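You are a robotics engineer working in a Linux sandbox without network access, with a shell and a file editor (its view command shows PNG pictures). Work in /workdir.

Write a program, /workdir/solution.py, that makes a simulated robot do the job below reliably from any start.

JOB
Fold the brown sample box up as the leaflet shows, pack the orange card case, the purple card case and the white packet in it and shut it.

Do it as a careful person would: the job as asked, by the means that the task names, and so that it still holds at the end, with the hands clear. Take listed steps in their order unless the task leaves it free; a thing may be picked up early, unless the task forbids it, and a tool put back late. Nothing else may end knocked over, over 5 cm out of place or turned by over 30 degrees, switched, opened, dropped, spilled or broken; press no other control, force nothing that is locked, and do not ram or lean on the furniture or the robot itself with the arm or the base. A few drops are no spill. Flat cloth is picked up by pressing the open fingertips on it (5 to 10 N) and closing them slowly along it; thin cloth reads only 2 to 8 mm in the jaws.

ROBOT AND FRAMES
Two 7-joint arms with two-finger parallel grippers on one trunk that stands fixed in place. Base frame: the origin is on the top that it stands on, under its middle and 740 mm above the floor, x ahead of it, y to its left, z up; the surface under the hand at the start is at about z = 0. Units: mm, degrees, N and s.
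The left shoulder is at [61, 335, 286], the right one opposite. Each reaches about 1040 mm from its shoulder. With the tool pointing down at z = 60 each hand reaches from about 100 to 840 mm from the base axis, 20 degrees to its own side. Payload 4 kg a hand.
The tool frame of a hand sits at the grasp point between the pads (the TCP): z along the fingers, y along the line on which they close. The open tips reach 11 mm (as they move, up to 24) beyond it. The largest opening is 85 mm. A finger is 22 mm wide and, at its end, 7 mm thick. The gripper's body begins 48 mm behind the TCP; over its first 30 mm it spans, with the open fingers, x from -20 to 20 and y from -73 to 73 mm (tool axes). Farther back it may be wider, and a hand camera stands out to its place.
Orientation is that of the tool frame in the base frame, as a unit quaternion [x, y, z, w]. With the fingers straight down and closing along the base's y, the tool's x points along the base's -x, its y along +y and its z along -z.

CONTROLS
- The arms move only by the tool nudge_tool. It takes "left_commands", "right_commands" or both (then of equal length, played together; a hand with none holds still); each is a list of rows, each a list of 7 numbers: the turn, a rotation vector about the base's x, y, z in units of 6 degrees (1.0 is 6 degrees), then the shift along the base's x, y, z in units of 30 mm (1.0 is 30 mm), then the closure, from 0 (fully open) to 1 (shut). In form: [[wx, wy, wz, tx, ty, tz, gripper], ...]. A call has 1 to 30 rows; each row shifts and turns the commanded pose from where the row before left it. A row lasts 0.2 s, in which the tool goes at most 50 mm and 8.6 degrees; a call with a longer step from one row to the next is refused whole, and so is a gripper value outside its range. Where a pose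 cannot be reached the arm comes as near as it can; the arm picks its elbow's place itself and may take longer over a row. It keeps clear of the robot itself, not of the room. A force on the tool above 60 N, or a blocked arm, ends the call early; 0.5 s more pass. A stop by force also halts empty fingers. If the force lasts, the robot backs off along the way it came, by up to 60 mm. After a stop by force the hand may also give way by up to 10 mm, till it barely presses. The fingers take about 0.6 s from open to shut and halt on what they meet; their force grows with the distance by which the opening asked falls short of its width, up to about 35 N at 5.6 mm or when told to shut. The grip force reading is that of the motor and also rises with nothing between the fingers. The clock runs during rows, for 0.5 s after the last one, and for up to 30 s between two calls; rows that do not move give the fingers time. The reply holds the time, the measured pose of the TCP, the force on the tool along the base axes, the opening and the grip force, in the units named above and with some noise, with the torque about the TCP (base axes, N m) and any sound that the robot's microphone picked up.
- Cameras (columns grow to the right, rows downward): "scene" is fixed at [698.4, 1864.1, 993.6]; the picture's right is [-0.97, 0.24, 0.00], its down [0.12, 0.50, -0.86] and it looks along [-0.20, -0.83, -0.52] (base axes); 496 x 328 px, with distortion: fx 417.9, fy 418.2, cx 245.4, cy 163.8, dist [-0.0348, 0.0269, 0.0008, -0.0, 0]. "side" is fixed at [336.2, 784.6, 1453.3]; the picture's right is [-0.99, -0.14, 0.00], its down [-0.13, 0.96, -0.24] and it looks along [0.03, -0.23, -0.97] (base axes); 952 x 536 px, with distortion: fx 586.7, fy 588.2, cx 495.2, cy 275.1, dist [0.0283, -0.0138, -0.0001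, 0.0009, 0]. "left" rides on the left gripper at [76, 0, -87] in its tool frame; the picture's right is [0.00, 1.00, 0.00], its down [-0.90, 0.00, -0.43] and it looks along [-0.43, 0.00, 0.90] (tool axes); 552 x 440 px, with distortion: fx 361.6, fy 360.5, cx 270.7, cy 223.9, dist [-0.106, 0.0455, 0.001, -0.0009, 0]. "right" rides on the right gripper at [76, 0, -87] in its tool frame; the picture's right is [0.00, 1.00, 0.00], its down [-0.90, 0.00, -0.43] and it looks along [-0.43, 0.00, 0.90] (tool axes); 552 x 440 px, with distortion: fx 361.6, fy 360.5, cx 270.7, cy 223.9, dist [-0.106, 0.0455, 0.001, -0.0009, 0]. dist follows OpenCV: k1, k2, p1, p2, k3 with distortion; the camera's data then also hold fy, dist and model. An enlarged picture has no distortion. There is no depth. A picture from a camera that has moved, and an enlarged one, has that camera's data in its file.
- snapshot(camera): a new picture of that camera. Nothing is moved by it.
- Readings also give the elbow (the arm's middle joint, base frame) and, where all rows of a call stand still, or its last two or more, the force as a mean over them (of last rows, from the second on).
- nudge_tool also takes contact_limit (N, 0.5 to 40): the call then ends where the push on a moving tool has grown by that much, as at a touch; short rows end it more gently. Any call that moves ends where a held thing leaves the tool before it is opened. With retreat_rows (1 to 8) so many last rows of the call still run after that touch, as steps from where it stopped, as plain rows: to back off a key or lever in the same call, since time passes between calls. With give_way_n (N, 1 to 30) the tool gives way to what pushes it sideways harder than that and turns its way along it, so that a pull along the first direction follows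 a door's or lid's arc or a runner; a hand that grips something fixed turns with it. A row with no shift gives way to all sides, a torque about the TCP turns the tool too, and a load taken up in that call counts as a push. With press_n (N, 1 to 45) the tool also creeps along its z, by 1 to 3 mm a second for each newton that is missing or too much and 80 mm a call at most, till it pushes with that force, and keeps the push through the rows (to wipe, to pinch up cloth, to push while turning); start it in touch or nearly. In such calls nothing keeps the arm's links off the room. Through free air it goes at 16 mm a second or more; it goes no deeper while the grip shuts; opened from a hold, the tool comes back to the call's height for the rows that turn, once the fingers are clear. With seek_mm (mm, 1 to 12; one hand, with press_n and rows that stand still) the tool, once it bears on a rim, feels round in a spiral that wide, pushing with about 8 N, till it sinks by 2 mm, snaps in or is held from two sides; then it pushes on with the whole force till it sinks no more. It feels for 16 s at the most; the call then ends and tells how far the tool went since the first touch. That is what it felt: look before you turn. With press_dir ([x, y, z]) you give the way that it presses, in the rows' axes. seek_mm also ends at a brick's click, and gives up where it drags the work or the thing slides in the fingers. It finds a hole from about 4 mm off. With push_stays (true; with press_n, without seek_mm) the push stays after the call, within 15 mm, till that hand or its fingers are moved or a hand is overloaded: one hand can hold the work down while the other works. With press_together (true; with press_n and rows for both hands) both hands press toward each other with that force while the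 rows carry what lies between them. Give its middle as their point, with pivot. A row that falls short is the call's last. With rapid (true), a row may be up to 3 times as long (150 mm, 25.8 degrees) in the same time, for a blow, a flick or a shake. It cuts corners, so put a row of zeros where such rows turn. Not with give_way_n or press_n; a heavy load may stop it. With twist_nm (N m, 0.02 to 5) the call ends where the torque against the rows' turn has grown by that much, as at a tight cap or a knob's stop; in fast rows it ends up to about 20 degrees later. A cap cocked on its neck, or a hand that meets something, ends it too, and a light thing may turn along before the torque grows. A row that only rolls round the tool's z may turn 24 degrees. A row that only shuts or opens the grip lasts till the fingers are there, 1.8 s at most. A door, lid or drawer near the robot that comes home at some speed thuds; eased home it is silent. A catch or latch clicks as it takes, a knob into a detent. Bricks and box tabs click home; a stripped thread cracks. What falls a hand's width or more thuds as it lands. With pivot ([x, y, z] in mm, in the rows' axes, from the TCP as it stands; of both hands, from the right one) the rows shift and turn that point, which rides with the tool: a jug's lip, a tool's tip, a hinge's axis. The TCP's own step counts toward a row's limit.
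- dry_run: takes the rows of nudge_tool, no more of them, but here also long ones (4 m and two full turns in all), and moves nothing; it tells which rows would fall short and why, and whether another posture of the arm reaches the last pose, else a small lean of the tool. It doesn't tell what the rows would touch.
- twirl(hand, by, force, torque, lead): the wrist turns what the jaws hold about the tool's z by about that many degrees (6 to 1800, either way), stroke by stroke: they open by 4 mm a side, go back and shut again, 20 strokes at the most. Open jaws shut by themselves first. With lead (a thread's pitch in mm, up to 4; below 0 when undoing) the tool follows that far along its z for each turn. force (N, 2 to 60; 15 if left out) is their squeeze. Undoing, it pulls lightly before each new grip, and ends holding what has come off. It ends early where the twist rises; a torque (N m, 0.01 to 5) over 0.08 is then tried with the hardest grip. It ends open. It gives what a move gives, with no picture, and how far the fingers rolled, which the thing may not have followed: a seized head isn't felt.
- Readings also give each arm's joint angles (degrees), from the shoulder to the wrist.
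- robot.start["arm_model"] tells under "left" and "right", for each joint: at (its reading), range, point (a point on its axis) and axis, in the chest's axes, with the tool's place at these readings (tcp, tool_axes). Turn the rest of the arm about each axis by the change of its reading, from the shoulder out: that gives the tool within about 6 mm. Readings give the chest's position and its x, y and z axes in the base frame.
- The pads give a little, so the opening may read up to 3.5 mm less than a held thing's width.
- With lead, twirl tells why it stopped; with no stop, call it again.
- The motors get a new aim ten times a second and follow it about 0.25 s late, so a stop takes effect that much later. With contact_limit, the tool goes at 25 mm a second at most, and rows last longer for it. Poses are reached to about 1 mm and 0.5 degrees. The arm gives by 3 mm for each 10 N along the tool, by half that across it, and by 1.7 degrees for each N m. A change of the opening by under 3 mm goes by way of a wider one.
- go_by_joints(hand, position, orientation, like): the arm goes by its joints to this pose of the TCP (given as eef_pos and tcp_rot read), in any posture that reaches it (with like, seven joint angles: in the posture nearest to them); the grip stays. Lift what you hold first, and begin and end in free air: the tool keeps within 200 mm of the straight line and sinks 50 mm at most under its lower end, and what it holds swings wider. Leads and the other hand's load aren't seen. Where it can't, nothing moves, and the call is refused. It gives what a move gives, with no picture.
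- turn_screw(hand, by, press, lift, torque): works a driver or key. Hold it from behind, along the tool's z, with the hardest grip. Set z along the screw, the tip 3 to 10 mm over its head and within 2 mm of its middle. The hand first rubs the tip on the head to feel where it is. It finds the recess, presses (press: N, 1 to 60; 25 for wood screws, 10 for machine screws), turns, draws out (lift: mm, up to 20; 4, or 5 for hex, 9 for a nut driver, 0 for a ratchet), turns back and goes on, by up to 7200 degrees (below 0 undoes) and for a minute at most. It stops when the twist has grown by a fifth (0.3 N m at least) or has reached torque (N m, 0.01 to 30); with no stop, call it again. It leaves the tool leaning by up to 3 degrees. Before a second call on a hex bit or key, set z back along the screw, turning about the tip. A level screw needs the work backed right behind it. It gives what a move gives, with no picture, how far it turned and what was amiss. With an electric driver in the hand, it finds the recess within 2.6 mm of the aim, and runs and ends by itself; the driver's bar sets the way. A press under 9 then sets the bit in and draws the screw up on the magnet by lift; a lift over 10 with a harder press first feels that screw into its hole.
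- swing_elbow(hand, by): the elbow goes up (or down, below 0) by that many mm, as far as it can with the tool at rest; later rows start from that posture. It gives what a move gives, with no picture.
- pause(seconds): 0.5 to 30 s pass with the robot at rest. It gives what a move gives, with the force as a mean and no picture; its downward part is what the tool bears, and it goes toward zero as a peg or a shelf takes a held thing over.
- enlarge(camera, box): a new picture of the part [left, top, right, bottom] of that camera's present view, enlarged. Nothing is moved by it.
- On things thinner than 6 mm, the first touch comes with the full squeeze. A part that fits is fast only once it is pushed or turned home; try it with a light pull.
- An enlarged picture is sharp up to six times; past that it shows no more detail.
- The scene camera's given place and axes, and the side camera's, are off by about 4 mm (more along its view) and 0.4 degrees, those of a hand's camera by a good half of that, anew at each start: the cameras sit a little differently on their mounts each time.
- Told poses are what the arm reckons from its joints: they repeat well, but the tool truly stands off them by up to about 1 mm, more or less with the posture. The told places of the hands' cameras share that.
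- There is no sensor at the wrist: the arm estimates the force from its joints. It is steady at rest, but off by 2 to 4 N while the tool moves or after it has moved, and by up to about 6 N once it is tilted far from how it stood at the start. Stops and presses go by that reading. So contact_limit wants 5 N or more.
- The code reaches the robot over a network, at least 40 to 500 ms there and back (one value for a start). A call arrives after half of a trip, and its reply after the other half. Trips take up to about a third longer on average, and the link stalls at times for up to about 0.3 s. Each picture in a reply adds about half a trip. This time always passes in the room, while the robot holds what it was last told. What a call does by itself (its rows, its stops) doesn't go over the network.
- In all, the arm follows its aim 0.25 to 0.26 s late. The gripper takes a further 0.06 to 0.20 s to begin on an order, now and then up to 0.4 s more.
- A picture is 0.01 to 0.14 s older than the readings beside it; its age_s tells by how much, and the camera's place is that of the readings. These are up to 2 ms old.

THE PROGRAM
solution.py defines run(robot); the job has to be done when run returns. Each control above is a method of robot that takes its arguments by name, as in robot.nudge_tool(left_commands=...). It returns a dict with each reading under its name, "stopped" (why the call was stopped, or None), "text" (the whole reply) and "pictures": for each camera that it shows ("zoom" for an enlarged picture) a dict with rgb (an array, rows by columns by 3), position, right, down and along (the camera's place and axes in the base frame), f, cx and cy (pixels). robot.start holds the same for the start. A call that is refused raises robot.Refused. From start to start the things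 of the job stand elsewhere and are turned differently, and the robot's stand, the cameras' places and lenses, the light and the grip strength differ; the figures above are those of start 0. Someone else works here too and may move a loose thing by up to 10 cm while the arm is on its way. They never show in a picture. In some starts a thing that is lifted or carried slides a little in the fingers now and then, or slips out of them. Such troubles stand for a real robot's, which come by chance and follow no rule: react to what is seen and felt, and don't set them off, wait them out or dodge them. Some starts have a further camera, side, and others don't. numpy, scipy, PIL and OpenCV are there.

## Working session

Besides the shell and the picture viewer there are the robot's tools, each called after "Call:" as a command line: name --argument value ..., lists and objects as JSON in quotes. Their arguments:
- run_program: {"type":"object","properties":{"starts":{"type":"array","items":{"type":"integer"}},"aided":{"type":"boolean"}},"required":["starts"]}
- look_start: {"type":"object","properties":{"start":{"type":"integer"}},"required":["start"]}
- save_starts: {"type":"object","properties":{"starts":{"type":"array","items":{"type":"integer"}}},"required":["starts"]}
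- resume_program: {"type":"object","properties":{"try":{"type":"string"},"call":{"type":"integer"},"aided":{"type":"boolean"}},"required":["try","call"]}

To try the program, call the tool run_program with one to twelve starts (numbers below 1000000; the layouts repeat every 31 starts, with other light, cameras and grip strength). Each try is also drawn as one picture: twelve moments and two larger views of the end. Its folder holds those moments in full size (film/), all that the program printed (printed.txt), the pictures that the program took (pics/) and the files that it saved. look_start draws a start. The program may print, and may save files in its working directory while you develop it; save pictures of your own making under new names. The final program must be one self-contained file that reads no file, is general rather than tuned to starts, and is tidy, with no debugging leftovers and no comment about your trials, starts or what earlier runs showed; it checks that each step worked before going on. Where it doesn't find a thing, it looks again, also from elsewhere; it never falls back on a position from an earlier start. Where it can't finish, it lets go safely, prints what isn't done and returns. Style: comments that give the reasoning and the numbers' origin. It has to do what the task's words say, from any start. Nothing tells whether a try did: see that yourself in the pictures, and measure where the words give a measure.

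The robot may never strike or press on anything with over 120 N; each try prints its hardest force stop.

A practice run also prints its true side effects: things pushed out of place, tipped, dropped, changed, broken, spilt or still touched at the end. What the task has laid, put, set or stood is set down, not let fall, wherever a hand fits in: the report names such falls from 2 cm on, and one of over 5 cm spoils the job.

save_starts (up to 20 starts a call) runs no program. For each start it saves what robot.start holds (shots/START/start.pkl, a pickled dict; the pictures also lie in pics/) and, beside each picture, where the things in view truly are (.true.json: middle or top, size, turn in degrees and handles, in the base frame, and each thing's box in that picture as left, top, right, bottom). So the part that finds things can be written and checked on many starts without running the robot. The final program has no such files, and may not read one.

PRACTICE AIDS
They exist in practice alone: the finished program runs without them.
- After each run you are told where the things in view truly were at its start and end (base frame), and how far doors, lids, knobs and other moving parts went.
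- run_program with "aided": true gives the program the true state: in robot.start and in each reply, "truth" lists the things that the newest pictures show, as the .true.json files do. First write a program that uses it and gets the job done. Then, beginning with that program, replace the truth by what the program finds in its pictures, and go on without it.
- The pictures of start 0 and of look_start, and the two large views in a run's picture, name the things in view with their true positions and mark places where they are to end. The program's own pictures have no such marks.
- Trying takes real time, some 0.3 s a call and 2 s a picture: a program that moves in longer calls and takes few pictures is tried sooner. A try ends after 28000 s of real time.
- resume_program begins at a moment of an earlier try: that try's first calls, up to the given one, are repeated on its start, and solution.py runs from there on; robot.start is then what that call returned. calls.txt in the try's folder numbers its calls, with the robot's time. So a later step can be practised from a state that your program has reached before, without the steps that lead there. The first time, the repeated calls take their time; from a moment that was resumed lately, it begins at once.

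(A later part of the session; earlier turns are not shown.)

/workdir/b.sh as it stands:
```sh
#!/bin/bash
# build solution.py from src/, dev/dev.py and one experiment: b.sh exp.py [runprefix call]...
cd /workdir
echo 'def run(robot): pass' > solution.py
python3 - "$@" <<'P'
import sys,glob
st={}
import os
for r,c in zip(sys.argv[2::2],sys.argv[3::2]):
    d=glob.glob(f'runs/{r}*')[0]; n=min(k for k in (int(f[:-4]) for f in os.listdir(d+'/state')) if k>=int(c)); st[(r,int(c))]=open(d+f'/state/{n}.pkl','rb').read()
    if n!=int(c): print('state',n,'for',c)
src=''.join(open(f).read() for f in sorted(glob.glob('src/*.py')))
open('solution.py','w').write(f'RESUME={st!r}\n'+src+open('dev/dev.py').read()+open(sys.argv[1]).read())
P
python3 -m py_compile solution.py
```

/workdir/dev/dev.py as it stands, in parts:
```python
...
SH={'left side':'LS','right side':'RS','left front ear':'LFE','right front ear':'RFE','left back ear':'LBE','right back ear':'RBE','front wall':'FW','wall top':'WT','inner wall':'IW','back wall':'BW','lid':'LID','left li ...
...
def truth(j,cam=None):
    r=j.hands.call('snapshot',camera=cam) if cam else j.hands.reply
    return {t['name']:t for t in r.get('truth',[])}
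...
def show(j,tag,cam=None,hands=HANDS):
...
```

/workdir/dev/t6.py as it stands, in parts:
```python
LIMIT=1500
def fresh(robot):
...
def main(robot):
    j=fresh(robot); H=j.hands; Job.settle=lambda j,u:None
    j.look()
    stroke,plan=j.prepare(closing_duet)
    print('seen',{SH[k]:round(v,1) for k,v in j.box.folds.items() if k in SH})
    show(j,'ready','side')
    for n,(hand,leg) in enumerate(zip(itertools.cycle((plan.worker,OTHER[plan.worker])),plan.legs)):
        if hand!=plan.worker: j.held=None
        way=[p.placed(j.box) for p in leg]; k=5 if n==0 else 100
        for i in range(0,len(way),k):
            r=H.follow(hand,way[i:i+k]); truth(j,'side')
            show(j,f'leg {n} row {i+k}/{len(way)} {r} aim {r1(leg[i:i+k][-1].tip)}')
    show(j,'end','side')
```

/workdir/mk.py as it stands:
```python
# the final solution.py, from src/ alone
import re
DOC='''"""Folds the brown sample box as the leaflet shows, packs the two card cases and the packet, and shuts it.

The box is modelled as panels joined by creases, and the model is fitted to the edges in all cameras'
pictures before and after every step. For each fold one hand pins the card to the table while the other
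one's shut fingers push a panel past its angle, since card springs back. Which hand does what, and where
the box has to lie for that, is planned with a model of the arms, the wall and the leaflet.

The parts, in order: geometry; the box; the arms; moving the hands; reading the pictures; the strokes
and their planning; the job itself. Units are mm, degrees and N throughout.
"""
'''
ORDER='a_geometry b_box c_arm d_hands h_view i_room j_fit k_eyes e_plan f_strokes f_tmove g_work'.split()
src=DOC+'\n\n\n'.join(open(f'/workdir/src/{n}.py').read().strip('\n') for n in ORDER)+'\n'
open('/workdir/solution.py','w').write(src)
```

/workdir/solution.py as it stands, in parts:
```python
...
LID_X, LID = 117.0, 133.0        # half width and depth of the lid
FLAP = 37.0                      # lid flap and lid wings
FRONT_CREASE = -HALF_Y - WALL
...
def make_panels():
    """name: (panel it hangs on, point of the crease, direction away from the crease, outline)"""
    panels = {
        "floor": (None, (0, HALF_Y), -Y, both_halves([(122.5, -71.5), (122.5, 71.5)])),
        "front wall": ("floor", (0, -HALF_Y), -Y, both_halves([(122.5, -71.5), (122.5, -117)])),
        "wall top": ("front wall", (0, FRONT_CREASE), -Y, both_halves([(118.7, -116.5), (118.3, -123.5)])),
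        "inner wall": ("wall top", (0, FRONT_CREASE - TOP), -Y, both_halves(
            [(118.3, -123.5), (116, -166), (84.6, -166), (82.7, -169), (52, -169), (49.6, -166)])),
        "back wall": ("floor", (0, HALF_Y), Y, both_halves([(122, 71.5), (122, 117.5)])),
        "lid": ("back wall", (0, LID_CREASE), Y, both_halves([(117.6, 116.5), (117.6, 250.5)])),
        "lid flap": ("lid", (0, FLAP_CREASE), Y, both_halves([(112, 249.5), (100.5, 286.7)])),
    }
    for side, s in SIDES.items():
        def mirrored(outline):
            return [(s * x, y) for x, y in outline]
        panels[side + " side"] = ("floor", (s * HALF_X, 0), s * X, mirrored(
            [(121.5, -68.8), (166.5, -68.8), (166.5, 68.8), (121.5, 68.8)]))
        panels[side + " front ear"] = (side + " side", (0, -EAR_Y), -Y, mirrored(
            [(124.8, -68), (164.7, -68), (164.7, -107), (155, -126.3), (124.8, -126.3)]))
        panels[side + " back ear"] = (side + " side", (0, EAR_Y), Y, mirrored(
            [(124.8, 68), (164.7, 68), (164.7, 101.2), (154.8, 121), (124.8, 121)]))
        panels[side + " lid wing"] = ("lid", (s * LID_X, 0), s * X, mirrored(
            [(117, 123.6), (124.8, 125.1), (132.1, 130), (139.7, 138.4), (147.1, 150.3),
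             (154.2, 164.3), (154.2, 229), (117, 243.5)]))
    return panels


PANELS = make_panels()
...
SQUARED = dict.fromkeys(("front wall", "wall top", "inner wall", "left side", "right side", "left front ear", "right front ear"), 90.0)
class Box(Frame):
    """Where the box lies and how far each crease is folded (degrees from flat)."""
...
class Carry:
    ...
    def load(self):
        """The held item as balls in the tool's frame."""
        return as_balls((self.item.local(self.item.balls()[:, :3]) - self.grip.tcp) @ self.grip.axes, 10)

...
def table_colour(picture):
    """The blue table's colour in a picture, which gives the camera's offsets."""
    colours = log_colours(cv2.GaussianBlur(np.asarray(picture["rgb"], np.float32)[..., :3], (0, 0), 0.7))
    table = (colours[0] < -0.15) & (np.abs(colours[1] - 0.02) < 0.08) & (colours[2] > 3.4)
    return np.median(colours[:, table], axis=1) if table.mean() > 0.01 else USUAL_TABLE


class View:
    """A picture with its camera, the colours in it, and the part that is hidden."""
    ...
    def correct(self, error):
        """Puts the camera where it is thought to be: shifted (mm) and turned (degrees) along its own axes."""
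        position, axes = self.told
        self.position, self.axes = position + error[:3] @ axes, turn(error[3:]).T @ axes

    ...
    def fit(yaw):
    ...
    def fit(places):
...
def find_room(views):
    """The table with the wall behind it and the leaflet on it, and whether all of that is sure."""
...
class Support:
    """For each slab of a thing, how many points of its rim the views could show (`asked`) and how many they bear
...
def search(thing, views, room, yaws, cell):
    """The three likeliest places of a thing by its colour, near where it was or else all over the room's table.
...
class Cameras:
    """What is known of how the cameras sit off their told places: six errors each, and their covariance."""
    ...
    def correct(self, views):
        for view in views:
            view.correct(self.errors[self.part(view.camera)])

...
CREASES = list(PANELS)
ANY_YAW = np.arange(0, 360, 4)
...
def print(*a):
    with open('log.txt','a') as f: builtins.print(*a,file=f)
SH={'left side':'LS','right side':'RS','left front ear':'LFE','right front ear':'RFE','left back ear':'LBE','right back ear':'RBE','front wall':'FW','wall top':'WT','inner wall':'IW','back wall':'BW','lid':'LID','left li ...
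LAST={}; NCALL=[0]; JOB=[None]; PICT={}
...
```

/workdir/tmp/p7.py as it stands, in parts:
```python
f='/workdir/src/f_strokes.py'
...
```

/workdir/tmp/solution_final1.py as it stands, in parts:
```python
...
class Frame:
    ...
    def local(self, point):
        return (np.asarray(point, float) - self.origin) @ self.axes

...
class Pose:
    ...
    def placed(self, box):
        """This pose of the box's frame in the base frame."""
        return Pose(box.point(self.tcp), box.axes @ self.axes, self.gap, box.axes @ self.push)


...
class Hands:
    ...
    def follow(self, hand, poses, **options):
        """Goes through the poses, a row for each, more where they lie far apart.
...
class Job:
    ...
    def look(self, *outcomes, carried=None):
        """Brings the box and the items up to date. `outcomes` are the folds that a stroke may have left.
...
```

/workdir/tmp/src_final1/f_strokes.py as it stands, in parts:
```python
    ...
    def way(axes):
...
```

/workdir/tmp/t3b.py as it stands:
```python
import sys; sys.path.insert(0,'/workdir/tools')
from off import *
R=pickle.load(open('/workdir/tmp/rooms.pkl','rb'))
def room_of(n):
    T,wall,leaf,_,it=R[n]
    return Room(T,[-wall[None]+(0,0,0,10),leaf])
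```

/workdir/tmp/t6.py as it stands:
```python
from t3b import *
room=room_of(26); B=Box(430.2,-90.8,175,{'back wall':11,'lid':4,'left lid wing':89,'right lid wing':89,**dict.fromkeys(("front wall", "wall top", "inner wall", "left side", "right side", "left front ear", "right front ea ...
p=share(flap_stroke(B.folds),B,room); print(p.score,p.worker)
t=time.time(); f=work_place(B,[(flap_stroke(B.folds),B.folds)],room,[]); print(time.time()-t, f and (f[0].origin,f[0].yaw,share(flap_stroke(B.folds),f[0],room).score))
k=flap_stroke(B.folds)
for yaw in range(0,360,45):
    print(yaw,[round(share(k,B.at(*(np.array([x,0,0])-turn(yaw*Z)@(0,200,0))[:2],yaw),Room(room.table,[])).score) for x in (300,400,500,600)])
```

View /workdir/runs/103_start317/film.png

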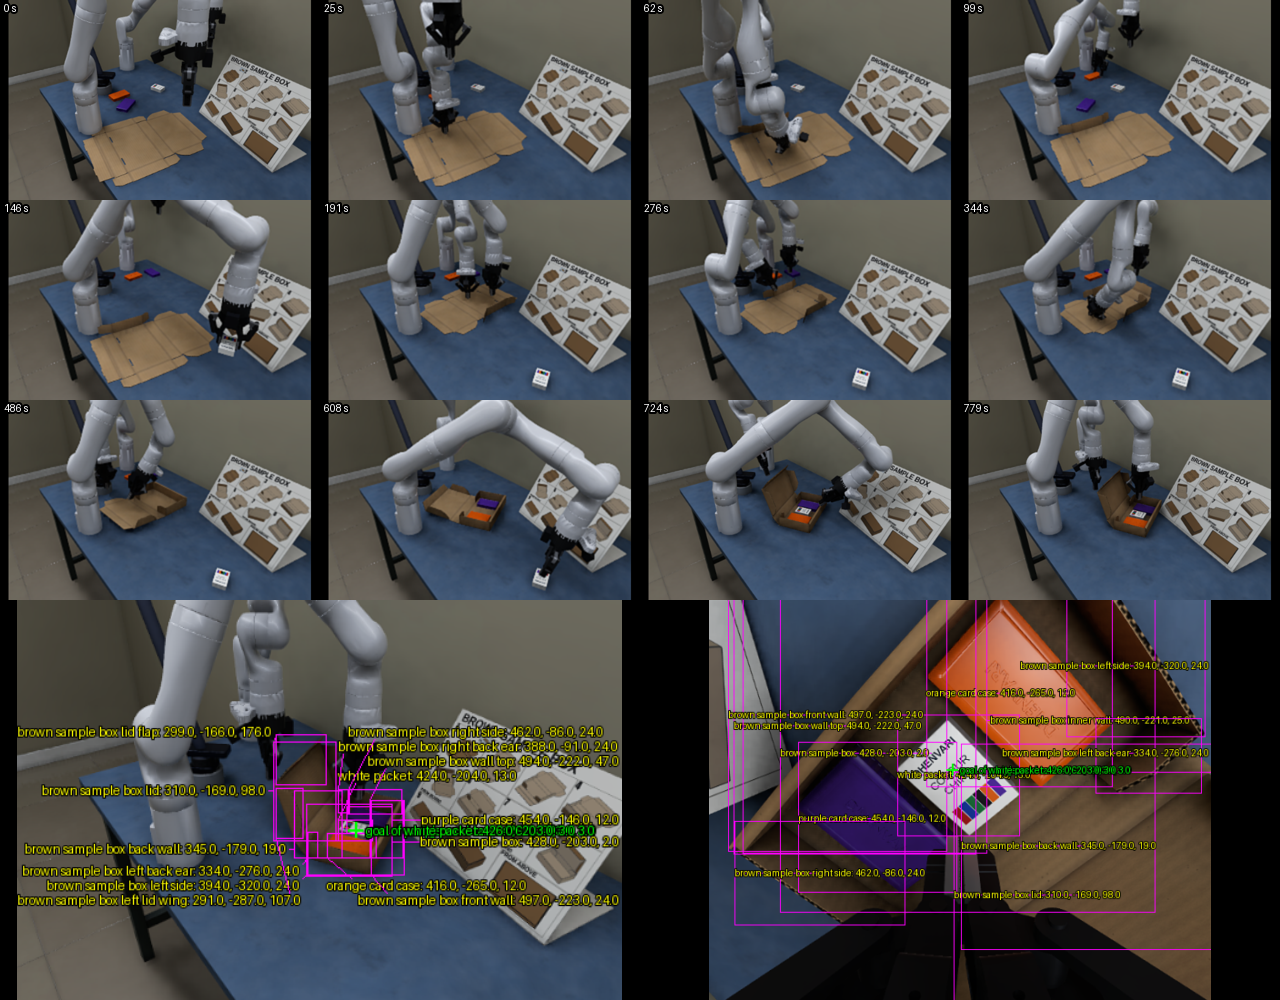

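```bash
cd /workdir && python3 mk.py && cat > tmp/w1.py <<'E'
import sys,json,glob,os
sys.path.insert(0,'/workdir')
from solution import *
from PIL import Image
R='runs/102_start317/pics/'
def pic(f):
    p=json.load(open(f[:-4]+'.json')); p['rgb']=np.array(Image.open(f).convert('RGB')); return p
fs=sorted(glob.glob(R+'*.png'))
whole={os.path.basename(f)[4:-4]:pic(f) for f in fs if os.path.basename(f).startswith('000')}
print(list(whole))
tables={c:table_colour(p) for c,p in whole.items()}
def views(n):
    V=[]
    for k,c in((n,'scene'),(n+3,'side')): V.append(View(c,pic(R+'%03d_zoom.png'%k),tables[c]))
    return V
base={**SQUARED,'left back ear':89,'right back ear':89,'left lid wing':87,'right lid wing':82,'lid flap':50,'back wall':9,'lid':3}
cams=Cameras(whole)
room,_=find_room([View(c,whole[c],tables[c]) for c in('scene','side')])
for n in map(int,sys.argv[1:]):
    V=views(n); cams.correct(V)
    B=Box(0,0,0,{**base,'lid flap':50 if n>450 else 0})
    best=None
    for place in search(B,V,room,ANY_YAW,10):
        t,s,c=cams.fit(place,np.array([15,15,3]+[7. if k in('floor','back wall','lid','lid flap','left lid wing','right lid wing') else 1. for k in PANELS]),V)
        S=Support(t,V)
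        if best is None or S.merit>best[0]: best=S.merit,t,s
    m,t,s=best
    print(n,round(m),t.origin.round(),round(t.yaw),{k:(round(t.folds[k]),round(s[3+CREASES.index(k)],1)) for k in('floor','back wall','lid','lid flap','left lid wing','right lid wing')})
E
ls runs/102_start317/pics | grep zoom | awk -F_ '$1>365 && $1<460{printf "%s ",$1}'; timeout 200 python3 tmp/w1.py 415 424 432 439 444 451 458 471 485 501 508 516 523 530 535; grep -c "plan lid " runs/09[129]*/log.txt | grep -v ":[01]$"; grep -h -o "!\(R\|L\)W[0-9]*/[0-9]*" runs/09[129]*/log.txt | sort | uniq -c | sort -rn | head
```

```text
367 367 370 370 373 373 376 376 380 380 383 383 387 387 390 390 393 393 396 396 403 403 406 406 409 409 412 412 415 415 418 418 424 424 427 427 432 432 435 435 439 439 442 442 444 444 447 447 451 451 454 454 458 458 ['left', 'right', 'scene', 'side']
415 49 [322. -71.   0.] 139 {'floor': (6, np.float64(1.0)), 'back wall': (6, np.float64(3.0)), 'lid': (0, np.float64(2.8)), 'lid flap': (1, np.float64(3.6)), 'left lid wing': (85, np.float64(3.3)), 'right lid wing': (86, np.float64(1.6))}
424 23 [323. -73.   0.] 139 {'floor': (-1, np.float64(1.0)), 'back wall': (6, np.float64(2.9)), 'lid': (1, np.float64(2.9)), 'lid flap': (0, np.float64(4.0)), 'left lid wing': (86, np.float64(1.4)), 'right lid wing': (86, np.float64(1.4))}
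432 32 [ 360. -171.    0.] 76 {'floor': (0, np.float64(0.8)), 'back wall': (5, np.float64(2.8)), 'lid': (1, np.float64(3.1)), 'lid flap': (-2, np.float64(5.3)), 'left lid wing': (86, np.float64(1.9)), 'right lid wing': (86, np.float64(1.3))}
439 94 [ 360. -171.    0.] 76 {'floor': (0, np.float64(0.7)), 'back wall': (6, np.float64(2.4)), 'lid': (1, np.float64(2.6)), 'lid flap': (0, np.float64(3.3)), 'left lid wing': (85, np.float64(1.5)), 'right lid wing': (86, np.float64(1.3))}
444 85 [ 359. -171.    0.] 76 {'floor': (7, np.float64(0.8)), 'back wall': (7, np.float64(2.7)), 'lid': (0, np.float64(2.7)), 'lid flap': (-1, np.float64(3.1)), 'left lid wing': (85, np.float64(1.4)), 'right lid wing': (86, np.float64(1.3))}
451 81 [ 359. -171.    0.] 76 {'floor': (7, np.float64(0.8)), 'back wall': (6, np.float64(2.7)), 'lid': (0, np.float64(2.7)), 'lid flap': (54, np.float64(2.3)), 'left lid wing': (85, np.float64(1.4)), 'right lid wing': (86, np.float64(1.3))}
458 125 [ 361. -171.    0.] 76 {'floor': (0, np.float64(0.7)), 'back wall': (6, np.float64(2.3)), 'lid': (1, np.float64(2.4)), 'lid flap': (53, np.float64(2.1)), 'left lid wing': (85, np.float64(1.4)), 'right lid wing': (86, np.float64(1.2))}
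471 98 [ 361. -171.    0.] 76 {'floor': (0, np.float64(0.9)), 'back wall': (6, np.float64(2.6)), 'lid': (1, np.float64(2.5)), 'lid flap': (53, np.float64(2.1)), 'left lid wing': (85, np.float64(1.4)), 'right lid wing': (86, np.float64(1.2))}
485 124 [ 361. -171.    0.] 76 {'floor': (0, np.float64(0.8)), 'back wall': (6, np.float64(2.4)), 'lid': (1, np.float64(2.4)), 'lid flap': (53, np.float64(2.1)), 'left lid wing': (85, np.float64(1.4)), 'right lid wing': (86, np.float64(1.2))}
501 88 [ 361. -171.    0.] 76 {'floor': (0, np.float64(0.7)), 'back wall': (6, np.float64(2.2)), 'lid': (1, np.float64(2.2)), 'lid flap': (53, np.float64(2.2)), 'left lid wing': (85, np.float64(1.3)), 'right lid wing': (86, np.float64(1.2))}
508 132 [ 361. -172.    0.] 76 {'floor': (0, np.float64(0.7)), 'back wall': (6, np.float64(2.1)), 'lid': (1, np.float64(2.2)), 'lid flap': (53, np.float64(2.0)), 'left lid wing': (85, np.float64(1.1)), 'right lid wing': (86, np.float64(1.1))}
516 102 [ 362. -171.    0.] 76 {'floor': (0, np.float64(0.5)), 'back wall': (7, np.float64(1.6)), 'lid': (0, np.float64(1.7)), 'lid flap': (52, np.float64(2.1)), 'left lid wing': (85, np.float64(1.1)), 'right lid wing': (87, np.float64(1.2))}
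523 99 [ 362. -171.    0.] 76 {'floor': (0, np.float64(0.5)), 'back wall': (7, np.float64(1.6)), 'lid': (0, np.float64(1.7)), 'lid flap': (52, np.float64(2.0)), 'left lid wing': (85, np.float64(1.6)), 'right lid wing': (87, np.float64(1.2))}
530 129 [ 361. -171.    0.] 76 {'floor': (0, np.float64(0.6)), 'back wall': (7, np.float64(1.6)), 'lid': (0, np.float64(1.7)), 'lid flap': (54, np.float64(1.8)), 'left lid wing': (85, np.float64(1.0)), 'right lid wing': (86, np.float64(1.1))}
535 125 [ 361. -171.    0.] 76 {'floor': (0, np.float64(0.6)), 'back wall': (7, np.float64(1.6)), 'lid': (0, np.float64(1.7)), 'lid flap': (54, np.float64(1.7)), 'left lid wing': (85, np.float64(1.0)), 'right lid wing': (86, np.float64(1.1))}
runs/092_start100/log.txt:2
runs/092_start103/log.txt:2
runs/092_start104/log.txt:9
runs/092_start106/log.txt:2
runs/092_start110/log.txt:9
runs/092_start111/log.txt:2
runs/092_start114/log.txt:2
runs/092_start116/log.txt:2
runs/092_start117/log.txt:2
runs/092_start66/log.txt:2
runs/092_start76/log.txt:2
runs/099_start119/log.txt:2
runs/099_start121/log.txt:2
runs/099_start122/log.txt:2
runs/099_start123/log.txt:3
runs/099_start125/log.txt:2
runs/099_start126/log.txt:2
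runs/099_start130/log.txt:2
runs/099_start131/log.txt:2
runs/099_start135/log.txt:2
runs/099_start141/log.txt:2
runs/099_start144/log.txt:2
      2 !LW106/97
      1 !LW105/97
```

```bash
cd /workdir && for d in runs/101_* runs/102_*; do echo -n "$(basename $d):$(awk '{if($4=="nudge_tool"){n++; if(n==11)c++} else n=0} END{print c+0}' $d/calls.txt) "; done; echo
python3 - <<'E'
import re
s=open('/workdir/dev/t6.py').read()
s=s.replace("    j.look()\n    stroke","    j.look(); show(j,'as left')\n    stroke")
s=s.replace("k=5 if n==0 else 100","k=5 if n==0 else 100")
s=s.replace("{SH[k]:round(v,1) for k,v in j.box.folds.items() if k in SH})\n    show","{SH[k]:round(float(v),1) for k,v in j.box.folds.items() if k in SH},'rows',[len(l) for l in plan.legs],'first',j.box.local(plan.legs[0][0].placed(j.box).tip).round(1),'elbow',H.reply['left_elbow'])\n    show")
s=s.replace("r=H.follow(hand,way[i:i+k]); truth(j,'side')","r=H.follow(hand,way[i:i+k]); truth(j,'side'); print('   ',H.reply[hand+'_elbow'],H.reply[hand+'_joint angles'])")
s=s.replace("k=5 if n==0 else 100","k=int(K) if n==0 else 100").replace("LIMIT=1500","LIMIT=1500; K=10")
open('/workdir/dev/t6.py','w').write(s)
E
./b.sh dev/t6.py
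```

```text
101_start155:1 101_start158:1 101_start160:1 101_start163:1 101_start166:1 101_start169:1 101_start170:1 101_start173:1 101_start176:1 101_start179:1 101_start182:1 101_start185:1 102_start311:1 102_start312:1 102_start314:1 102_start316:1 102_start317:4 102_start319:1 102_start320:1 102_start322:1 102_start329:1 102_start330:1 102_start335:1 102_start339:1 
```

Call:
resume_program --try "102_start317" --call 489 --aided true

```text
start 317: the program ran to its end; ended at 696 s after 61 calls; force stops 0; side effects: none; picture: runs/104_start317/film.png
truly, at the start (base frame, mm): brown sample box middle [259.0, -411.0, 2.0], turned -54.0 degrees; orange card case middle [107.0, -51.0, 9.0], turned -44.0 degrees; brown sample box inside top [261.0, -410.0, 3.0], turned -54.0 degrees; purple card case middle [166.0, -138.0, 9.0], turned -13.0 degrees; white packet middle [299.0, 54.0, 10.0], turned -118.0 degrees; brown sample box right back ear middle [420.0, -472.0, 2.0], turned to 0.0 degrees (shut 90.0, open 0.0); brown sample box right side middle [344.0, -528.0, 2.0], turned to 0.0 degrees (shut 90.0, open 0.0); brown sample box right lid wing middle [489.0, -410.0, 2.0], turned to 0.0 degrees (shut 90.0, open 0.0); leaflet middle [720.0, -263.0, 133.0], turned -55.0 degrees; brown sample box lid flap middle [476.0, -253.0, 2.0], turned to 0.0 degrees (shut 90.0, open 0.0); brown sample box right front ear middle [266.0, -584.0, 2.0], turned to -0.0 degrees (shut 90.0, open 0.0); brown sample box back wall middle [336.0, -356.0, 2.0], turned to -0.0 degrees (shut 90.0, open 0.0); brown sample box lid middle [408.0, -303.0, 2.0], turned to -0.0 degrees (shut 90.0, open 0.0); brown sample box left lid wing middle [331.0, -193.0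, 2.0], turned to 0.0 degrees (shut 90.0, open 0.0); brown sample box front wall middle [183.0, -466.0, 2.0], turned to -0.0 degrees (shut 90.0, open 0.0); brown sample box wall top middle [162.0, -481.0, 2.0], turned to -0.0 degrees (shut 90.0, open 0.0)
truly, at the end (base frame, mm): brown sample box middle [354.0, -171.0, 2.0], turned 76.0 degrees; orange card case middle [337.0, -230.0, 12.0], turned -104.0 degrees; brown sample box inside top [353.0, -170.0, 3.0], turned 76.0 degrees; purple card case middle [368.0, -108.0, 12.0], turned 76.0 degrees; white packet middle [349.0, -171.0, 13.0], turned -104.0 degrees; brown sample box lid flap middle [158.0, -120.0, 127.0], turned to 53.3 degrees (shut 90.0, open 0.0); brown sample box lid middle [199.0, -131.0, 60.0], turned to 35.6 degrees (shut 90.0, open 0.0); brown sample box wall top middle [421.0, -188.0, 47.0], turned to 86.9 degrees (shut 90.0, open 0.0); brown sample box inner wall middle [417.0, -187.0, 25.0], turned to 92.2 degrees (shut 90.0, open 0.0); brown sample box front wall middle [424.0, -188.0, 24.0], turned to 89.4 degrees (shut 90.0, open 0.0); brown sample box right lid wing middle [238.0, -19.0, 73.0], turned to 87.5 degrees (shut 90.0, open 0.0); brown sample box left lid wing middle [179.0, -248.0, 73.0], turned to 86.1 degrees (shut 90.0, open 0.0); brown sample box back wall middle [263.0, -147.0, 6.0], turned to 11.8 degrees (shut 90.0, open 0.0); brown sample box right back ear middle [311.0, -61.0, 23.0], turned to 86.7 degrees (shut 90.0, open 0.0); brown sample box left back ear middle [262.0, -246.0, 24.0], turned to 85.6 degrees (shut 90.0, open 0.0); brown sample box right side middle [384.0, -53.0, 24.0], turned to 91.4 degrees (shut 90.0, open 0.0)
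truly, parts that move: brown sample box right back ear turns from 90 (shut) to 0 (open) degrees: 0 at the start, -33 to 142.5 on the way, 86.7 at the end; brown sample box right side turns from 90 (shut) to 0 (open) degrees: 0 at the start, 0 to 147.9 on the way, 91.4 at the end; brown sample box right lid wing turns from 90 (shut) to 0 (open) degrees: 0 at the start, 0 to 87.8 on the way, 87.5 at the end; brown sample box lid flap turns from 90 (shut) to 0 (open) degrees: 0 at the start, 0 to 90 on the way, 53.3 at the end; brown sample box right front ear turns from 90 (shut) to 0 (open) degrees: -0 at the start, -32.9 to 132.3 on the way, 89.6 at the end; brown sample box back wall turns from 90 (shut) to 0 (open) degrees: -0 at the start, -0.4 to 38.6 on the way, 11.8 at the end; brown sample box lid turns from 90 (shut) to 0 (open) degrees: -0 at the start, -0.2 to 77.9 on the way, 35.6 at the end; brown sample box left lid wing turns from 90 (shut) to 0 (open) degrees: 0 at the start, 0 to 86.2 on the way, 86.1 at the end
```

```bash
cd /workdir; cat runs/104*/log.txt | cut -c1-330
```

```text
true {'FW': 89.4, 'WT': 87.2, 'IW': 91.9, 'BW': 9, 'LID': -0.0, 'FL': 53.1, 'LS': 89.8, 'LFE': 90.0, 'LBE': 85.6, 'LW': 86.1, 'RS': 91.6, 'RFE': 90.0, 'RBE': 86.3, 'RW': 87.7} [ 356.17750469 -171.09014951    0.        ] 75.71738822311568
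room True
[8] look t=634 d[0.5, 1.7] -0.1 box [354.6, -170.2] y75.6 FW=90 WT=90 IW=90 BW=7 FL=53 LS=89 LFE=90 LBE=85 LW=85 RS=90 RFE=90 RBE=86 RW=87 ERR[-0.5, -1.7] 0.1 cpu 0
[8] as left d[-0.5, -1.7] 0.1 WT=87 IW=92 BW=0 LBE=0 RS=92 RBE=0 RW=88 | l [0.6, 296.2, 100.5] f[0, 0, 1] | r [-0.1, -74.5, 74.5] f[-1, 1, 1]
[8] == step 0
[14] look t=640 d[-0.1, -0.1] -0.0 box [354.7, -170.3] y75.6 WT=90 BW=7 LBE=84 RBE=85 ERR[-0.4, -1.7] 0.1 cpu 0
[19] look t=643 d[0.0, 0.2] 0.0 box [354.5, -170.3] y75.6  ERR[-0.3, -1.8] 0.0 f[1, -7, 27] cpu 0
[19]    plan lid 22 worker left cam -135 hold [0, -72, 48] z[0.0, 0.67, -0.74] cpu 1
seen {'FW': 90.1, 'WT': 90.0, 'IW': 90.0, 'BW': 7.0, 'LID': -0.0, 'FL': 53.5, 'LS': 89.6, 'LFE': 90.0, 'LBE': 83.8, 'LW': 85.2, 'RS': 90.4, 'RFE': 90.0, 'RBE': 84.8, 'RW': 86.6} rows [90, 10, 2, 8, 13, 7, 3, 29, 7, 27] first [  0.  297.9 100. ] elbow [47.9, 130.0, 655.9]
[20] ready t=643 box [356.2, -171.0] y75.7 FW=91 WT=87 IW=92 BW=7 FL=53 LS=90 LBE=86 RS=92 RBE=86 RW=88 | l [-0.1, 297.8, 99.6] f[1, 1, 0] | r [-0.3, -72.6, 47.5] f[1, -7, 27]
    [63.9, 64.9, 613.0] [90.3, 39.0, 3.1, 109.6, 3.7, 30.5, -31.9]
[22] leg 0 row 10/90 None aim [0, 269, 11] d[-0.3, -1.6] -0.0 FL=90 LBE=0 LW=86 | l [-0.1, 268.5, 12.1] f[1, 3, 1] | r [-0.2, -72.4, 47.5] f[0, -7, 27]
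    [77.9, 99.8, 638.1] [86.9, 33.3, 2.1, 106.0, 3.6, 39.7, -28.6]
[24] leg 0 row 20/90 None aim [0, 246, 64] d[-0.3, -1.6] -0.0 BW=18 LID=5 FL=70 | l [-0.5, 247.8, 67.2] f[0, 7, 2] | r [-0.3, -72.3, 47.6] f[0, -7, 27]
    [89.0, 122.9, 651.0] [83.5, 29.7, 3.3, 100.8, 2.1, 48.3, -22.6]
[26] leg 0 row 30/90 None aim [0, 211, 110] d[-0.3, -1.6] -0.0 BW=28 LID=17 FL=65 | l [-0.4, 214.6, 115.0] f[2, 9, 7] | r [-0.4, -72.4, 47.4] f[0, -7, 27]
    [108.1, 129.2, 653.1] [78.1, 29.3, 3.4, 94.3, 2.0, 54.7, -17.1]
[28] leg 0 row 40/90 None aim [0, 166, 144] d[-0.3, -1.6] -0.0 BW=29 LID=41 FL=54 | l [-0.7, 165.3, 146.9] f[-1, 2, 4] | r [-0.4, -72.4, 47.4] f[0, -7, 27]
    [132.1, 121.9, 645.2] [72.4, 31.5, 3.4, 87.0, 1.6, 59.5, -11.2]
[30] leg 0 row 50/90 None aim [0, 113, 162] d[-0.3, -1.6] -0.0 BW=39 LID=54 | l [0.1, 110.5, 162.8] f[0, 0, 3] | r [-0.4, -72.3, 47.5] f[0, -7, 27]
    [157.0, 109.0, 629.9] [67.6, 35.0, 3.3, 80.6, 1.3, 62.1, -6.4]
[32] leg 0 row 60/90 None aim [0, 62, 161] d[-0.4, -1.4] 0.0 BW=38 LID=70 | l [1.2, 60.4, 162.1] f[0, 1, 2] | r [-0.3, -72.2, 47.4] f[0, -7, 27]
    [176.1, 96.0, 616.0] [64.7, 38.3, 3.1, 76.5, 1.0, 62.8, -3.6]
[34] leg 0 row 70/90 None aim [0, 29, 150] d[-0.4, -1.4] 0.0 BW=35 LID=78 FL=66 | l [0.9, 27.6, 151.9] f[0, 1, 4] | r [-0.3, -72.2, 47.4] f[0, -7, 27]
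    [190.8, 83.0, 600.0] [63.2, 41.6, 3.0, 76.0, 1.0, 59.9, -2.3]
[36] leg 0 row 80/90 None aim [0, 10, 124] d[-0.4, -1.2] -0.1 BW=12 LID=36 FL=53 LBE=86 LW=0 | l [1.3, 8.9, 122.3] f[0, -1, 1] | r [-0.4, -72.2, 47.3] f[0, -7, 26]
    [190.0, 73.0, 592.0] [64.4, 43.2, 2.8, 81.2, 1.2, 53.2, -3.9]
[38] leg 0 row 90/90 None aim [0, 26, 85] d[-0.5, -1.1] -0.1 FL=0 LW=86 | l [1.7, 24.0, 83.3] f[-1, -1, 0] | r [-0.3, -72.1, 47.3] f[0, -7, 27]
    [394.2, -267.1, 535.0] [11.6, 53.6, 8.4, 68.1, -19.1, 99.3, -59.5]
[40] leg 1 row 100/10 None aim [0, -95, 124] d[-0.4, 0.2] 0.1 FW=89 | l [1.8, 24.0, 82.9] f[-1, -1, 0] | r [-0.5, -94.4, 123.1] f[0, 1, 0]
    [192.8, 69.9, 588.9] [64.0, 44.0, 2.8, 81.0, 1.2, 52.6, -3.6]
[42] leg 2 row 100/2 None aim [0, 22, 79] d[-0.4, 0.2] 0.1  | l [1.8, 21.2, 75.9] f[-1, -1, 0] | r [-0.6, -94.5, 123.1] f[0, 1, 0]
    [397.8, -262.1, 527.0] [12.3, 54.9, 8.1, 73.2, -19.5, 93.1, -58.3]
[44] leg 3 row 100/8 None aim [0, -80, 88] d[-0.4, 0.2] 0.1  | l [1.8, 21.2, 76.4] f[-1, 0, 0] | r [0.6, -77.9, 86.9] f[0, 0, 1]
    [182.9, 65.1, 589.0] [66.2, 43.9, 1.8, 87.8, -1.6, 48.3, -4.5]
[46] leg 4 row 100/13 None aim [0, 76, 52] d[-0.5, 0.1] 0.2 FL=53 LS=0 | l [2.6, 76.5, 46.7] f[-1, -2, 1] | r [0.4, -78.3, 87.1] f[-1, 0, 1]
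    [289.7, -237.0, 626.0] [23.4, 35.9, 11.7, 102.9, -16.3, 56.3, -61.5]
[48] leg 5 row 100/7 None aim [0, -67, 72] d[-0.5, 0.1] 0.2  | l [2.4, 76.4, 47.1] f[0, -1, 0] | r [-0.6, -63.6, 70.1] f[0, 0, 0]
    [184.1, 62.1, 585.9] [66.2, 44.5, 1.7, 89.0, -1.6, 46.4, -4.5]
[50] leg 6 row 100/3 None aim [0, 76, 52] d[-0.5, 0.1] 0.2  | l [5.6, 79.1, 36.5] f[1, -1, 0] | r [-0.6, -63.7, 69.9] f[0, 0, 0]
    [283.1, -234.9, 630.0] [24.4, 35.1, 11.3, 105.9, -16.7, 54.1, -62.1]
[52] leg 7 row 100/29 None aim [0, -47, 67] d[-0.5, 0.1] 0.2  | l [5.5, 79.1, 36.8] f[0, -1, 1] | r [0.1, -46.6, 66.3] f[0, 0, 0]
    [136.9, 101.9, 631.3] [72.6, 34.9, 1.6, 93.5, -0.9, 51.5, -11.5]
[54] leg 8 row 100/7 None aim [0, 146, 102] d[-0.4, 0.2] 0.1 LS=90 LBE=0 | l [0.8, 145.7, 102.8] f[-1, -1, 0] | r [0.0, -46.3, 66.2] f[1, 0, 0]
    [213.0, -231.9, 665.0] [34.4, 25.3, 17.3, 114.1, -10.9, 41.8, -69.9]
[56] leg 9 row 100/27 None aim [0, -68, 99] d[-0.5, 0.1] 0.2 LS=0 LBE=86 | l [0.6, 145.4, 102.5] f[-2, 0, 2] | r [-0.3, -67.2, 98.1] f[0, 1, 0]
[57] end t=695 box [354.3, -170.7] y75.9 FW=89 WT=87 IW=92 BW=12 LID=36 FL=53 LBE=86 LW=86 RS=91 RBE=87 RW=88 | l [0.6, 145.4, 102.5] f[-2, 0, 2] | r [-0.3, -67.2, 98.1] f[0, 1, 0]
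```

```bash
cd /workdir && python3 mk.py; sed -n '/^def ear_stroke/,/^def inner/p' solution.py | head -34; sed -n '/^class Stroke/,/def share/p' solution.py; grep -n -A4 "def done" solution.py
cat > tmp/c12.py <<'E'
import sys,glob,pickle,os,re
sys.path.insert(0,'/workdir')
for d in sorted(glob.glob('runs/099_*')):
    log=open(d+'/log.txt').read().splitlines()
    out=[]
    for i,l in enumerate(log):
        m=re.match(r'\[(\d+)\]\s+plan (left back ear|right back ear|back wall|lid \d)(.*)',l)
        if not m: continue
        nxt=next((x for x in log[i+1:] if ' look ' in x),None)
        n=int(re.match(r'\[(\d+)\]',nxt if m.group(2)[:3]!='lid' else l).group(1))
        D=pickle.load(open(d+'/looks/%04d.pkl'%n,'rb')); T=D['truth']; F=D['after']['box']['folds']
        def t(k): return T.get('brown sample box '+k,{}).get('now',float('nan'))
        k=m.group(2)
        if k[:3]=='lid': out.append('CLOSE L%.1f/%.1f R%.1f/%.1f BW%.1f/%.1f S%.0f,%.0f'%(F['left back ear'],t('left back ear'),F['right back ear'],t('right back ear'),F['back wall'],t('back wall'),t('left side'),t('right side')))
        elif k=='back wall': out.append('BW%.0f/%.0f'%(F[k],t(k)))
        else: out.append('%s%.1f/%.1f(%s)'%(k[0].upper(),F[k],t(k),re.search(r'cam (-?\d+)',l).group(1)))
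    print(d[-3:],' '.join(out))
E
timeout 100 python3 tmp/c12.py
```

```text
def ear_stroke(side, end, folds):
    """The fingers sweep round the ear's crease, which leans with the side. A back ear is pressed nearly flat,
    so that it comes to rest square: one that overhangs the back wall's crease jams that wall."""
    s, e = SIDES[side], {"front": -1, "back": 1}[end]
    name = f"{side} {end} ear"
    lean = folds[side + " side"]
    height = 16.0
    furthest, force, leaves, least = (160, 0, 80, 64) if end == "front" else (166, 4, 90, 83)

    def way(axes):
        def at(angle, push=0.0):
            box = Box(0, 0, 0, {side + " side": lean, name: angle})
            low, top = box.on_panel(name, [(s * 125, e * (EAR_Y + 34)), (s * 164.7, e * (EAR_Y + 34))], 0)
            low = low + (top - low) * np.clip((height - low[2]) / (top[2] - low[2]), 0, 1)
            outward = unit(-box.placing(name)[0][:, 2] * (1, 1, 0))
            touched = max(low, top, key=lambda point: point @ outward)
            return facing_pose(touched * (1, 1, 0) + height * Z, -outward, axes, -push * outward)

        first = min(folds[name], 30)
        beside = at(first).shifted(s * 14 * X)
        path = linked([(beside.lifted_to(HOVER), 0), (beside, 25), (beside, 8), (at(first), 8)])
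        path += [at(angle, force * (angle > 120)) for angle in np.arange(furthest, first, -10)[::-1]] + [at(furthest, force)] * 2
        path += [at(angle) for angle in (*range(furthest - 25, 80, -25), 65)]
        return path + between(path[-1], path[-1].lifted_to(HOVER), 30)

    holds = [(s * x, -e * y, CARD) for x in (-70, -35, 0) for y in (-25, 0, 25)]
    holds += [(x, y, CARD) for x in (-60, 0, 60) for y in (95, 160)]
    return Stroke(name, folds, [way(downward(camera)) for camera in range(0, 360, 45)], holds, -28 * Z, [{name: 90}],
                  {name: leaves, side + " side": lean - 8 * (end == "front")}, {name: least})


def on_inner_wall(x, wall, top, inner, radius):
    """A point of the inner wall's outer face, `radius` from its crease, and the outward normal there."""
    box = Box(0, 0, 0, {"front wall": wall, "wall top": top, "inner wall": inner})
class Stroke:
    """One fold, in the box's frame. `ways` are the paths that the working hand may take, `holds` the
    points where the other one may pin the box with its `push`. `stages` are the folds on the way,
    `leaves` those that it should leave, and `least` those that must be reached, in their sum, with
    none over `most`. `clicks` is the number of tabs that must have been heard to go home."""

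    def __init__(self, name, folds, ways, holds, push, stages, leaves, least, most=math.inf, clicks=0):
        self.name, self.ways, self.leaves, self.least, self.most, self.clicks = name, ways, leaves, least, most, clicks
        self.folds, self.paths, self.push = folds, Paths(ways), np.array(push, float)
        self.tips = np.repeat(np.array(holds, float), len(HOLDING_TOOLS), axis=0)
        self.axes = np.tile(HOLDING_TOOLS, (len(holds), 1, 1))
        self.tcp = self.tips + 4 * Z - tip_reach(0) * self.axes[:, :, 2]
        self.leaning = 0.2 * np.degrees(np.arccos(-self.axes[:, 2, 2]))

        # How clear each hold is of the card and of the working hand does not depend on the box's place.
        holding = hand_balls(self.tcp, self.axes)
        box = Box(0, 0, 0, folds).pinned(holds[0][1])
        card = np.vstack([box.folded(stage).cloud() for stage in stages])
        clear = gaps(holding[:, :GRIPPER], thinned(as_balls(card[card[:, 2] > CARD + 6]))) + 15
        working = hand_balls(self.paths.tcp, self.paths.axes, self.paths.gap)
        self.clear = [np.minimum(clear, gaps(holding, thinned(working[self.paths.owner == i])) + 8) for i in range(len(ways))]

    def done(self, folds, clicks, slack):
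        return (sum(folds[name] - angle for name, angle in self.least.items()) >= -slack
                and max(folds[name] for name in self.least) <= self.most + slack and (clicks >= self.clicks or slack >= 3))

    def share(self, box, room, held=None, least=0.0, enough=math.inf):
1330:    def done(self, folds, clicks, slack):
1331-        return (sum(folds[name] - angle for name, angle in self.least.items()) >= -slack
1332-                and max(folds[name] for name in self.least) <= self.most + slack and (clicks >= self.clicks or slack >= 3))
1333-
1334-    def share(self, box, room, held=None, least=0.0, enough=math.inf):
119 L85.5/86.4(180) R86.4/87.4(90) BW7/6 CLOSE L84.0/nan R85.3/nan BW8.8/nan S90,89
121 L86.2/88.1(135) R85.7/87.6(-90) BW7/8 CLOSE L85.5/nan R85.0/nan BW8.1/nan S89,90
122 L84.9/87.4(-90) R89.5/91.7(-135) BW7/8 CLOSE L84.2/nan R88.7/nan BW9.4/nan S90,90
123 L83.5/85.6(180) R83.5/85.5(-45) BW7/8 CLOSE L82.7/nan R82.2/nan BW9.0/nan S90,90
124 
125 L85.2/85.8(45) R84.6/86.4(-45) BW6/7 CLOSE L83.6/nan R83.7/nan BW9.6/nan S90,89
126 L84.5/85.2(0) R85.5/87.9(45) BW7/7 CLOSE L81.8/nan R85.0/nan BW9.0/nan S90,90
130 L87.6/88.6(45) R84.0/85.2(-45) BW8/8 CLOSE L87.4/nan R84.4/nan BW10.2/nan S90,90
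131 L89.3/90.1(180) R85.7/85.9(135) BW6/6 CLOSE L86.6/89.3 R83.0/nan BW7.2/nan S90,90
135 L88.5/87.9(135) R85.7/85.7(0) BW6/6 CLOSE L85.4/nan R84.6/nan BW8.1/nan S89,90
141 L84.1/85.2(180) R85.0/87.4(90) BW8/8 CLOSE L82.9/nan R84.2/nan BW9.8/nan S90,89
144 L89.3/90.3(45) R84.7/86.7(-45) BW6/6 CLOSE L88.1/nan R85.2/nan BW8.5/nan S90,90
```

```bash
cd /workdir && head -3 runs/100*/log.txt | cut -c1-200; ls -d runs/100* runs/09[3-8]*; sed -n '/^def pump/,/^def /p' solution.py | head -14; sed -n '/^def flap_ways/,/^def /p' solution.py | head -12;  sed -n '/^class Edges/,/^class Support/p' solution.py
```

```text
resume ('092_start113', 224)
[228] 42 aim [0, -44, 5] p[0, -10, -4] None 88.7 77.1 91.5 d[0.3, 0.2] 0.0 FW=89 WT=77 IW=92 LS=90 LFE=90 RS=90 RFE=90 | l [-0.3, 185.2, 5.5] f[-1, -10, 41] | r [0.8, -43.4, 6.3] f[0, 10, 6]
[230] 44 aim [0, -47, 5] p[0, -14, -1] None 89.0 73.6 97.7 d[0.3, 0.2] 0.0 WT=74 IW=97 | l [-0.3, 185.2, 5.5] f[-1, -9, 41] | r [0.9, -45.4, 6.3] f[0, 17, 2]
runs/093_start110
runs/094_start110
runs/095_start110
runs/096_start113
runs/097_start113
runs/098_start113
runs/100_start113
def flap_ways(hinge, away, length, torque, push, rest, end, force, presses=1):
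    return [lifting_way(hinge, away, length, torque, push, rest, axes, handed)
            + overfolding_way(hinge, away, length - 7, end, force, axes, presses)
            for axes, handed in square_tools(away)]


def braced(press, away):
class Edges:
    """The points of a thing's rim that a view should show: outlines against the room, and, against other
    card, cuts that face upward and show their flutes. `levers` tell how far each point moves across
    its edge with each of the thing's numbers, and `camera_levers` with each of the camera's errors."""

    def __init__(self, thing, view, slabs=None):
        build, eye = BUILDS[thing.name], view.position
        axes, origins = thing.placings
        faces = axes[build.slab, :, 2]
        points = origins[build.slab] + dot(axes[build.slab, :, :2], build.flat[:, None]) + build.thickness / 2 * faces
        seen = view.sample(view.hidden, view.pixels(points), 1.0) == 0
        keep = np.flatnonzero(seen if slabs is None else seen & slabs[build.slab])
        slab, points, faces = build.slab[keep], points[keep], faces[keep]
        outward = dot(axes[slab, :, :2], build.outward[keep, None])
        distance = np.linalg.norm(points - eye, axis=1)
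        rays, along = (points - eye) / distance[:, None], np.cross(faces, outward)
        across = np.cross(along, rays)
        squarely = np.linalg.norm(across, axis=1)
        across = unit(across) * np.sign(dot(across, outward))[:, None]
        half = build.thickness / 2 * np.abs(dot(across, faces))         # of the rim's width as it is seen
        grain = distance / view.focus[0]                                # mm per pixel

        def behind(offset):
            """For each slab, how far behind the points it is met a little to their side; inf where it is not."""
            start = np.einsum("mji,mj->mi", axes, eye - origins)[:, None]
            way = unit(points + offset[:, None] * across - eye) @ axes
            far = (build.thickness / 2 - start[..., 2]) / np.where(np.abs(way[..., 2]) < 1e-6, 1e-6, way[..., 2])
            return np.where(build.covers(start[..., :2] + far[..., None] * way[..., :2]) & (far > 0), far - distance, np.inf)

        inside = np.where(np.arange(len(axes))[:, None] == slab, np.inf, behind(-half - 2.5)).min(axis=0)
        beyond = np.minimum(behind(half + 1.5), behind(half + 5)).min(axis=0)
        cut = build.cut[keep] & (dot(outward, rays) < 0) & (thing.name == BOX)
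        fluted = cut & (outward[:, 2] > 0.5) & (half > 0.6) & (grain < FLUTE / 3.5) & np.isfinite(beyond)
        keep = (squarely > 0.35) & (beyond > 4) & (inside > -4) & (np.isinf(beyond) | fluted)

        # A cut is half as brown as a face, so its edge is found near its middle; the shares are measured.
        # An item's side that lies in deep shade has lost its colour, which then ends at the top's rim.
        own, light = (view.sample(image, view.pixels(points)) for image in (view.shows[thing.name], view.light))
        shaded = (thing.name != BOX) & (dot(outward, rays) < 0) & (own < 0.5) & (light < -0.3)
        self.points = (points + (half * np.select([fluted, cut, shaded], [-0.45, 0.25 * (outward[:, 2] > 0.5), -1], 1))[:, None] * across)[keep]
        self.view, self.name, self.slab, self.fluted = view, thing.name, slab[keep], fluted[keep]
        self.across, self.along, self.grain = across[keep], along[keep], grain[keep]
        # Where the rims of several slabs coincide, they share the one edge that is there.
        together = cdist(*[unit(self.points - eye)] * 2) * distance[keep, None] < 4.5
        self.weight = squarely[keep] / np.count_nonzero(together @ np.eye(len(axes))[self.slab], axis=1)
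        self.levers = dot(thing.motions(self.points, self.slab), self.across[:, None])
        turning = np.radians(np.cross(self.points - eye, self.across))
        self.camera_levers = -np.hstack([self.across @ view.axes.T, turning @ view.axes.T])

    def used_up(self):
        """The view with these edges hidden."""
        view = self.view.without([])
        ends = view.pixels(self.points[:, None] + 4 * np.stack([self.along, -self.along], axis=1))
        cv2.polylines(view.hidden, list(np.round(ends * 8).astype(np.int32)), False, 1, shift=3)
        return view

    def measure(self, reach):
        """For each point, how far out the picture has its edge (nan if not within `reach`), and whether that can be told."""
        view, reach = self.view, np.minimum(reach + self.grain, 30)
        offsets = np.maximum(reach / 14, np.maximum(0.6 * self.grain, 0.5))[:, None] * np.arange(-19, 20)

        def pixels(which, taps):
            return view.pixels((self.points[:, None] + offsets[..., None] * self.across[:, None])[which, :, None]
                               + taps[:, None] * self.along[which, None, None])

        def mean(profiles, first, last):
            """At each place of the profiles, the mean from so many steps before it to so many after it."""
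            return np.mean([profiles[:, 5 + step:offsets.shape[1] - 5 + step] for step in range(first, last + 1)], axis=0)

        lines = pixels(slice(None), np.array([-2.2, 0, 2.2]))
        own, tint, blocked = (view.sample(image, lines, rest).mean(axis=2) for image, rest in ((view.shows[self.name], 0), (view.tint, 0), (view.hidden, 1)))
        tint, blocked = tint if self.name == BOX else own, mean(blocked, -4, 4) > 0
        scores = (mean(tint, -2, -1) - mean(tint, 1, 2)) * (mean(own, -5, -2) > 0.4) * (mean(own, 3, 5) < 0.4)
        if self.fluted.any():
            phases = np.arange(-3.5, 4) / 4
            ripple = np.abs(view.sample(view.light, pixels(self.fluted, FLUTE * phases)) @ np.exp(2j * np.pi * phases)) / 4
            scores[self.fluted] = (mean(ripple, -1, 1) - np.minimum(mean(ripple, -5, -5), mean(ripple, 5, 5))) * (mean(own, -5, 5) > 0.4)[self.fluted]
        offsets, scores = offsets[:, 5:-5], np.maximum(scores, 0) * ~blocked
        best = np.argmax(scores * np.exp(-(offsets / reach[:, None]) ** 2), axis=1)[:, None]
        peak = np.take_along_axis(scores, best, axis=1)
        around = np.maximum(scores - 0.5 * peak, 0) * (np.abs(np.arange(scores.shape[1]) - best) <= 3)
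        found = (around * offsets).sum(axis=1) / np.maximum(around.sum(axis=1), 1e-9)
        return np.where((peak[:, 0] > 0.07) & (np.abs(found) < reach), found, np.nan), ~blocked[:, scores.shape[1] // 2]


class Support:
```

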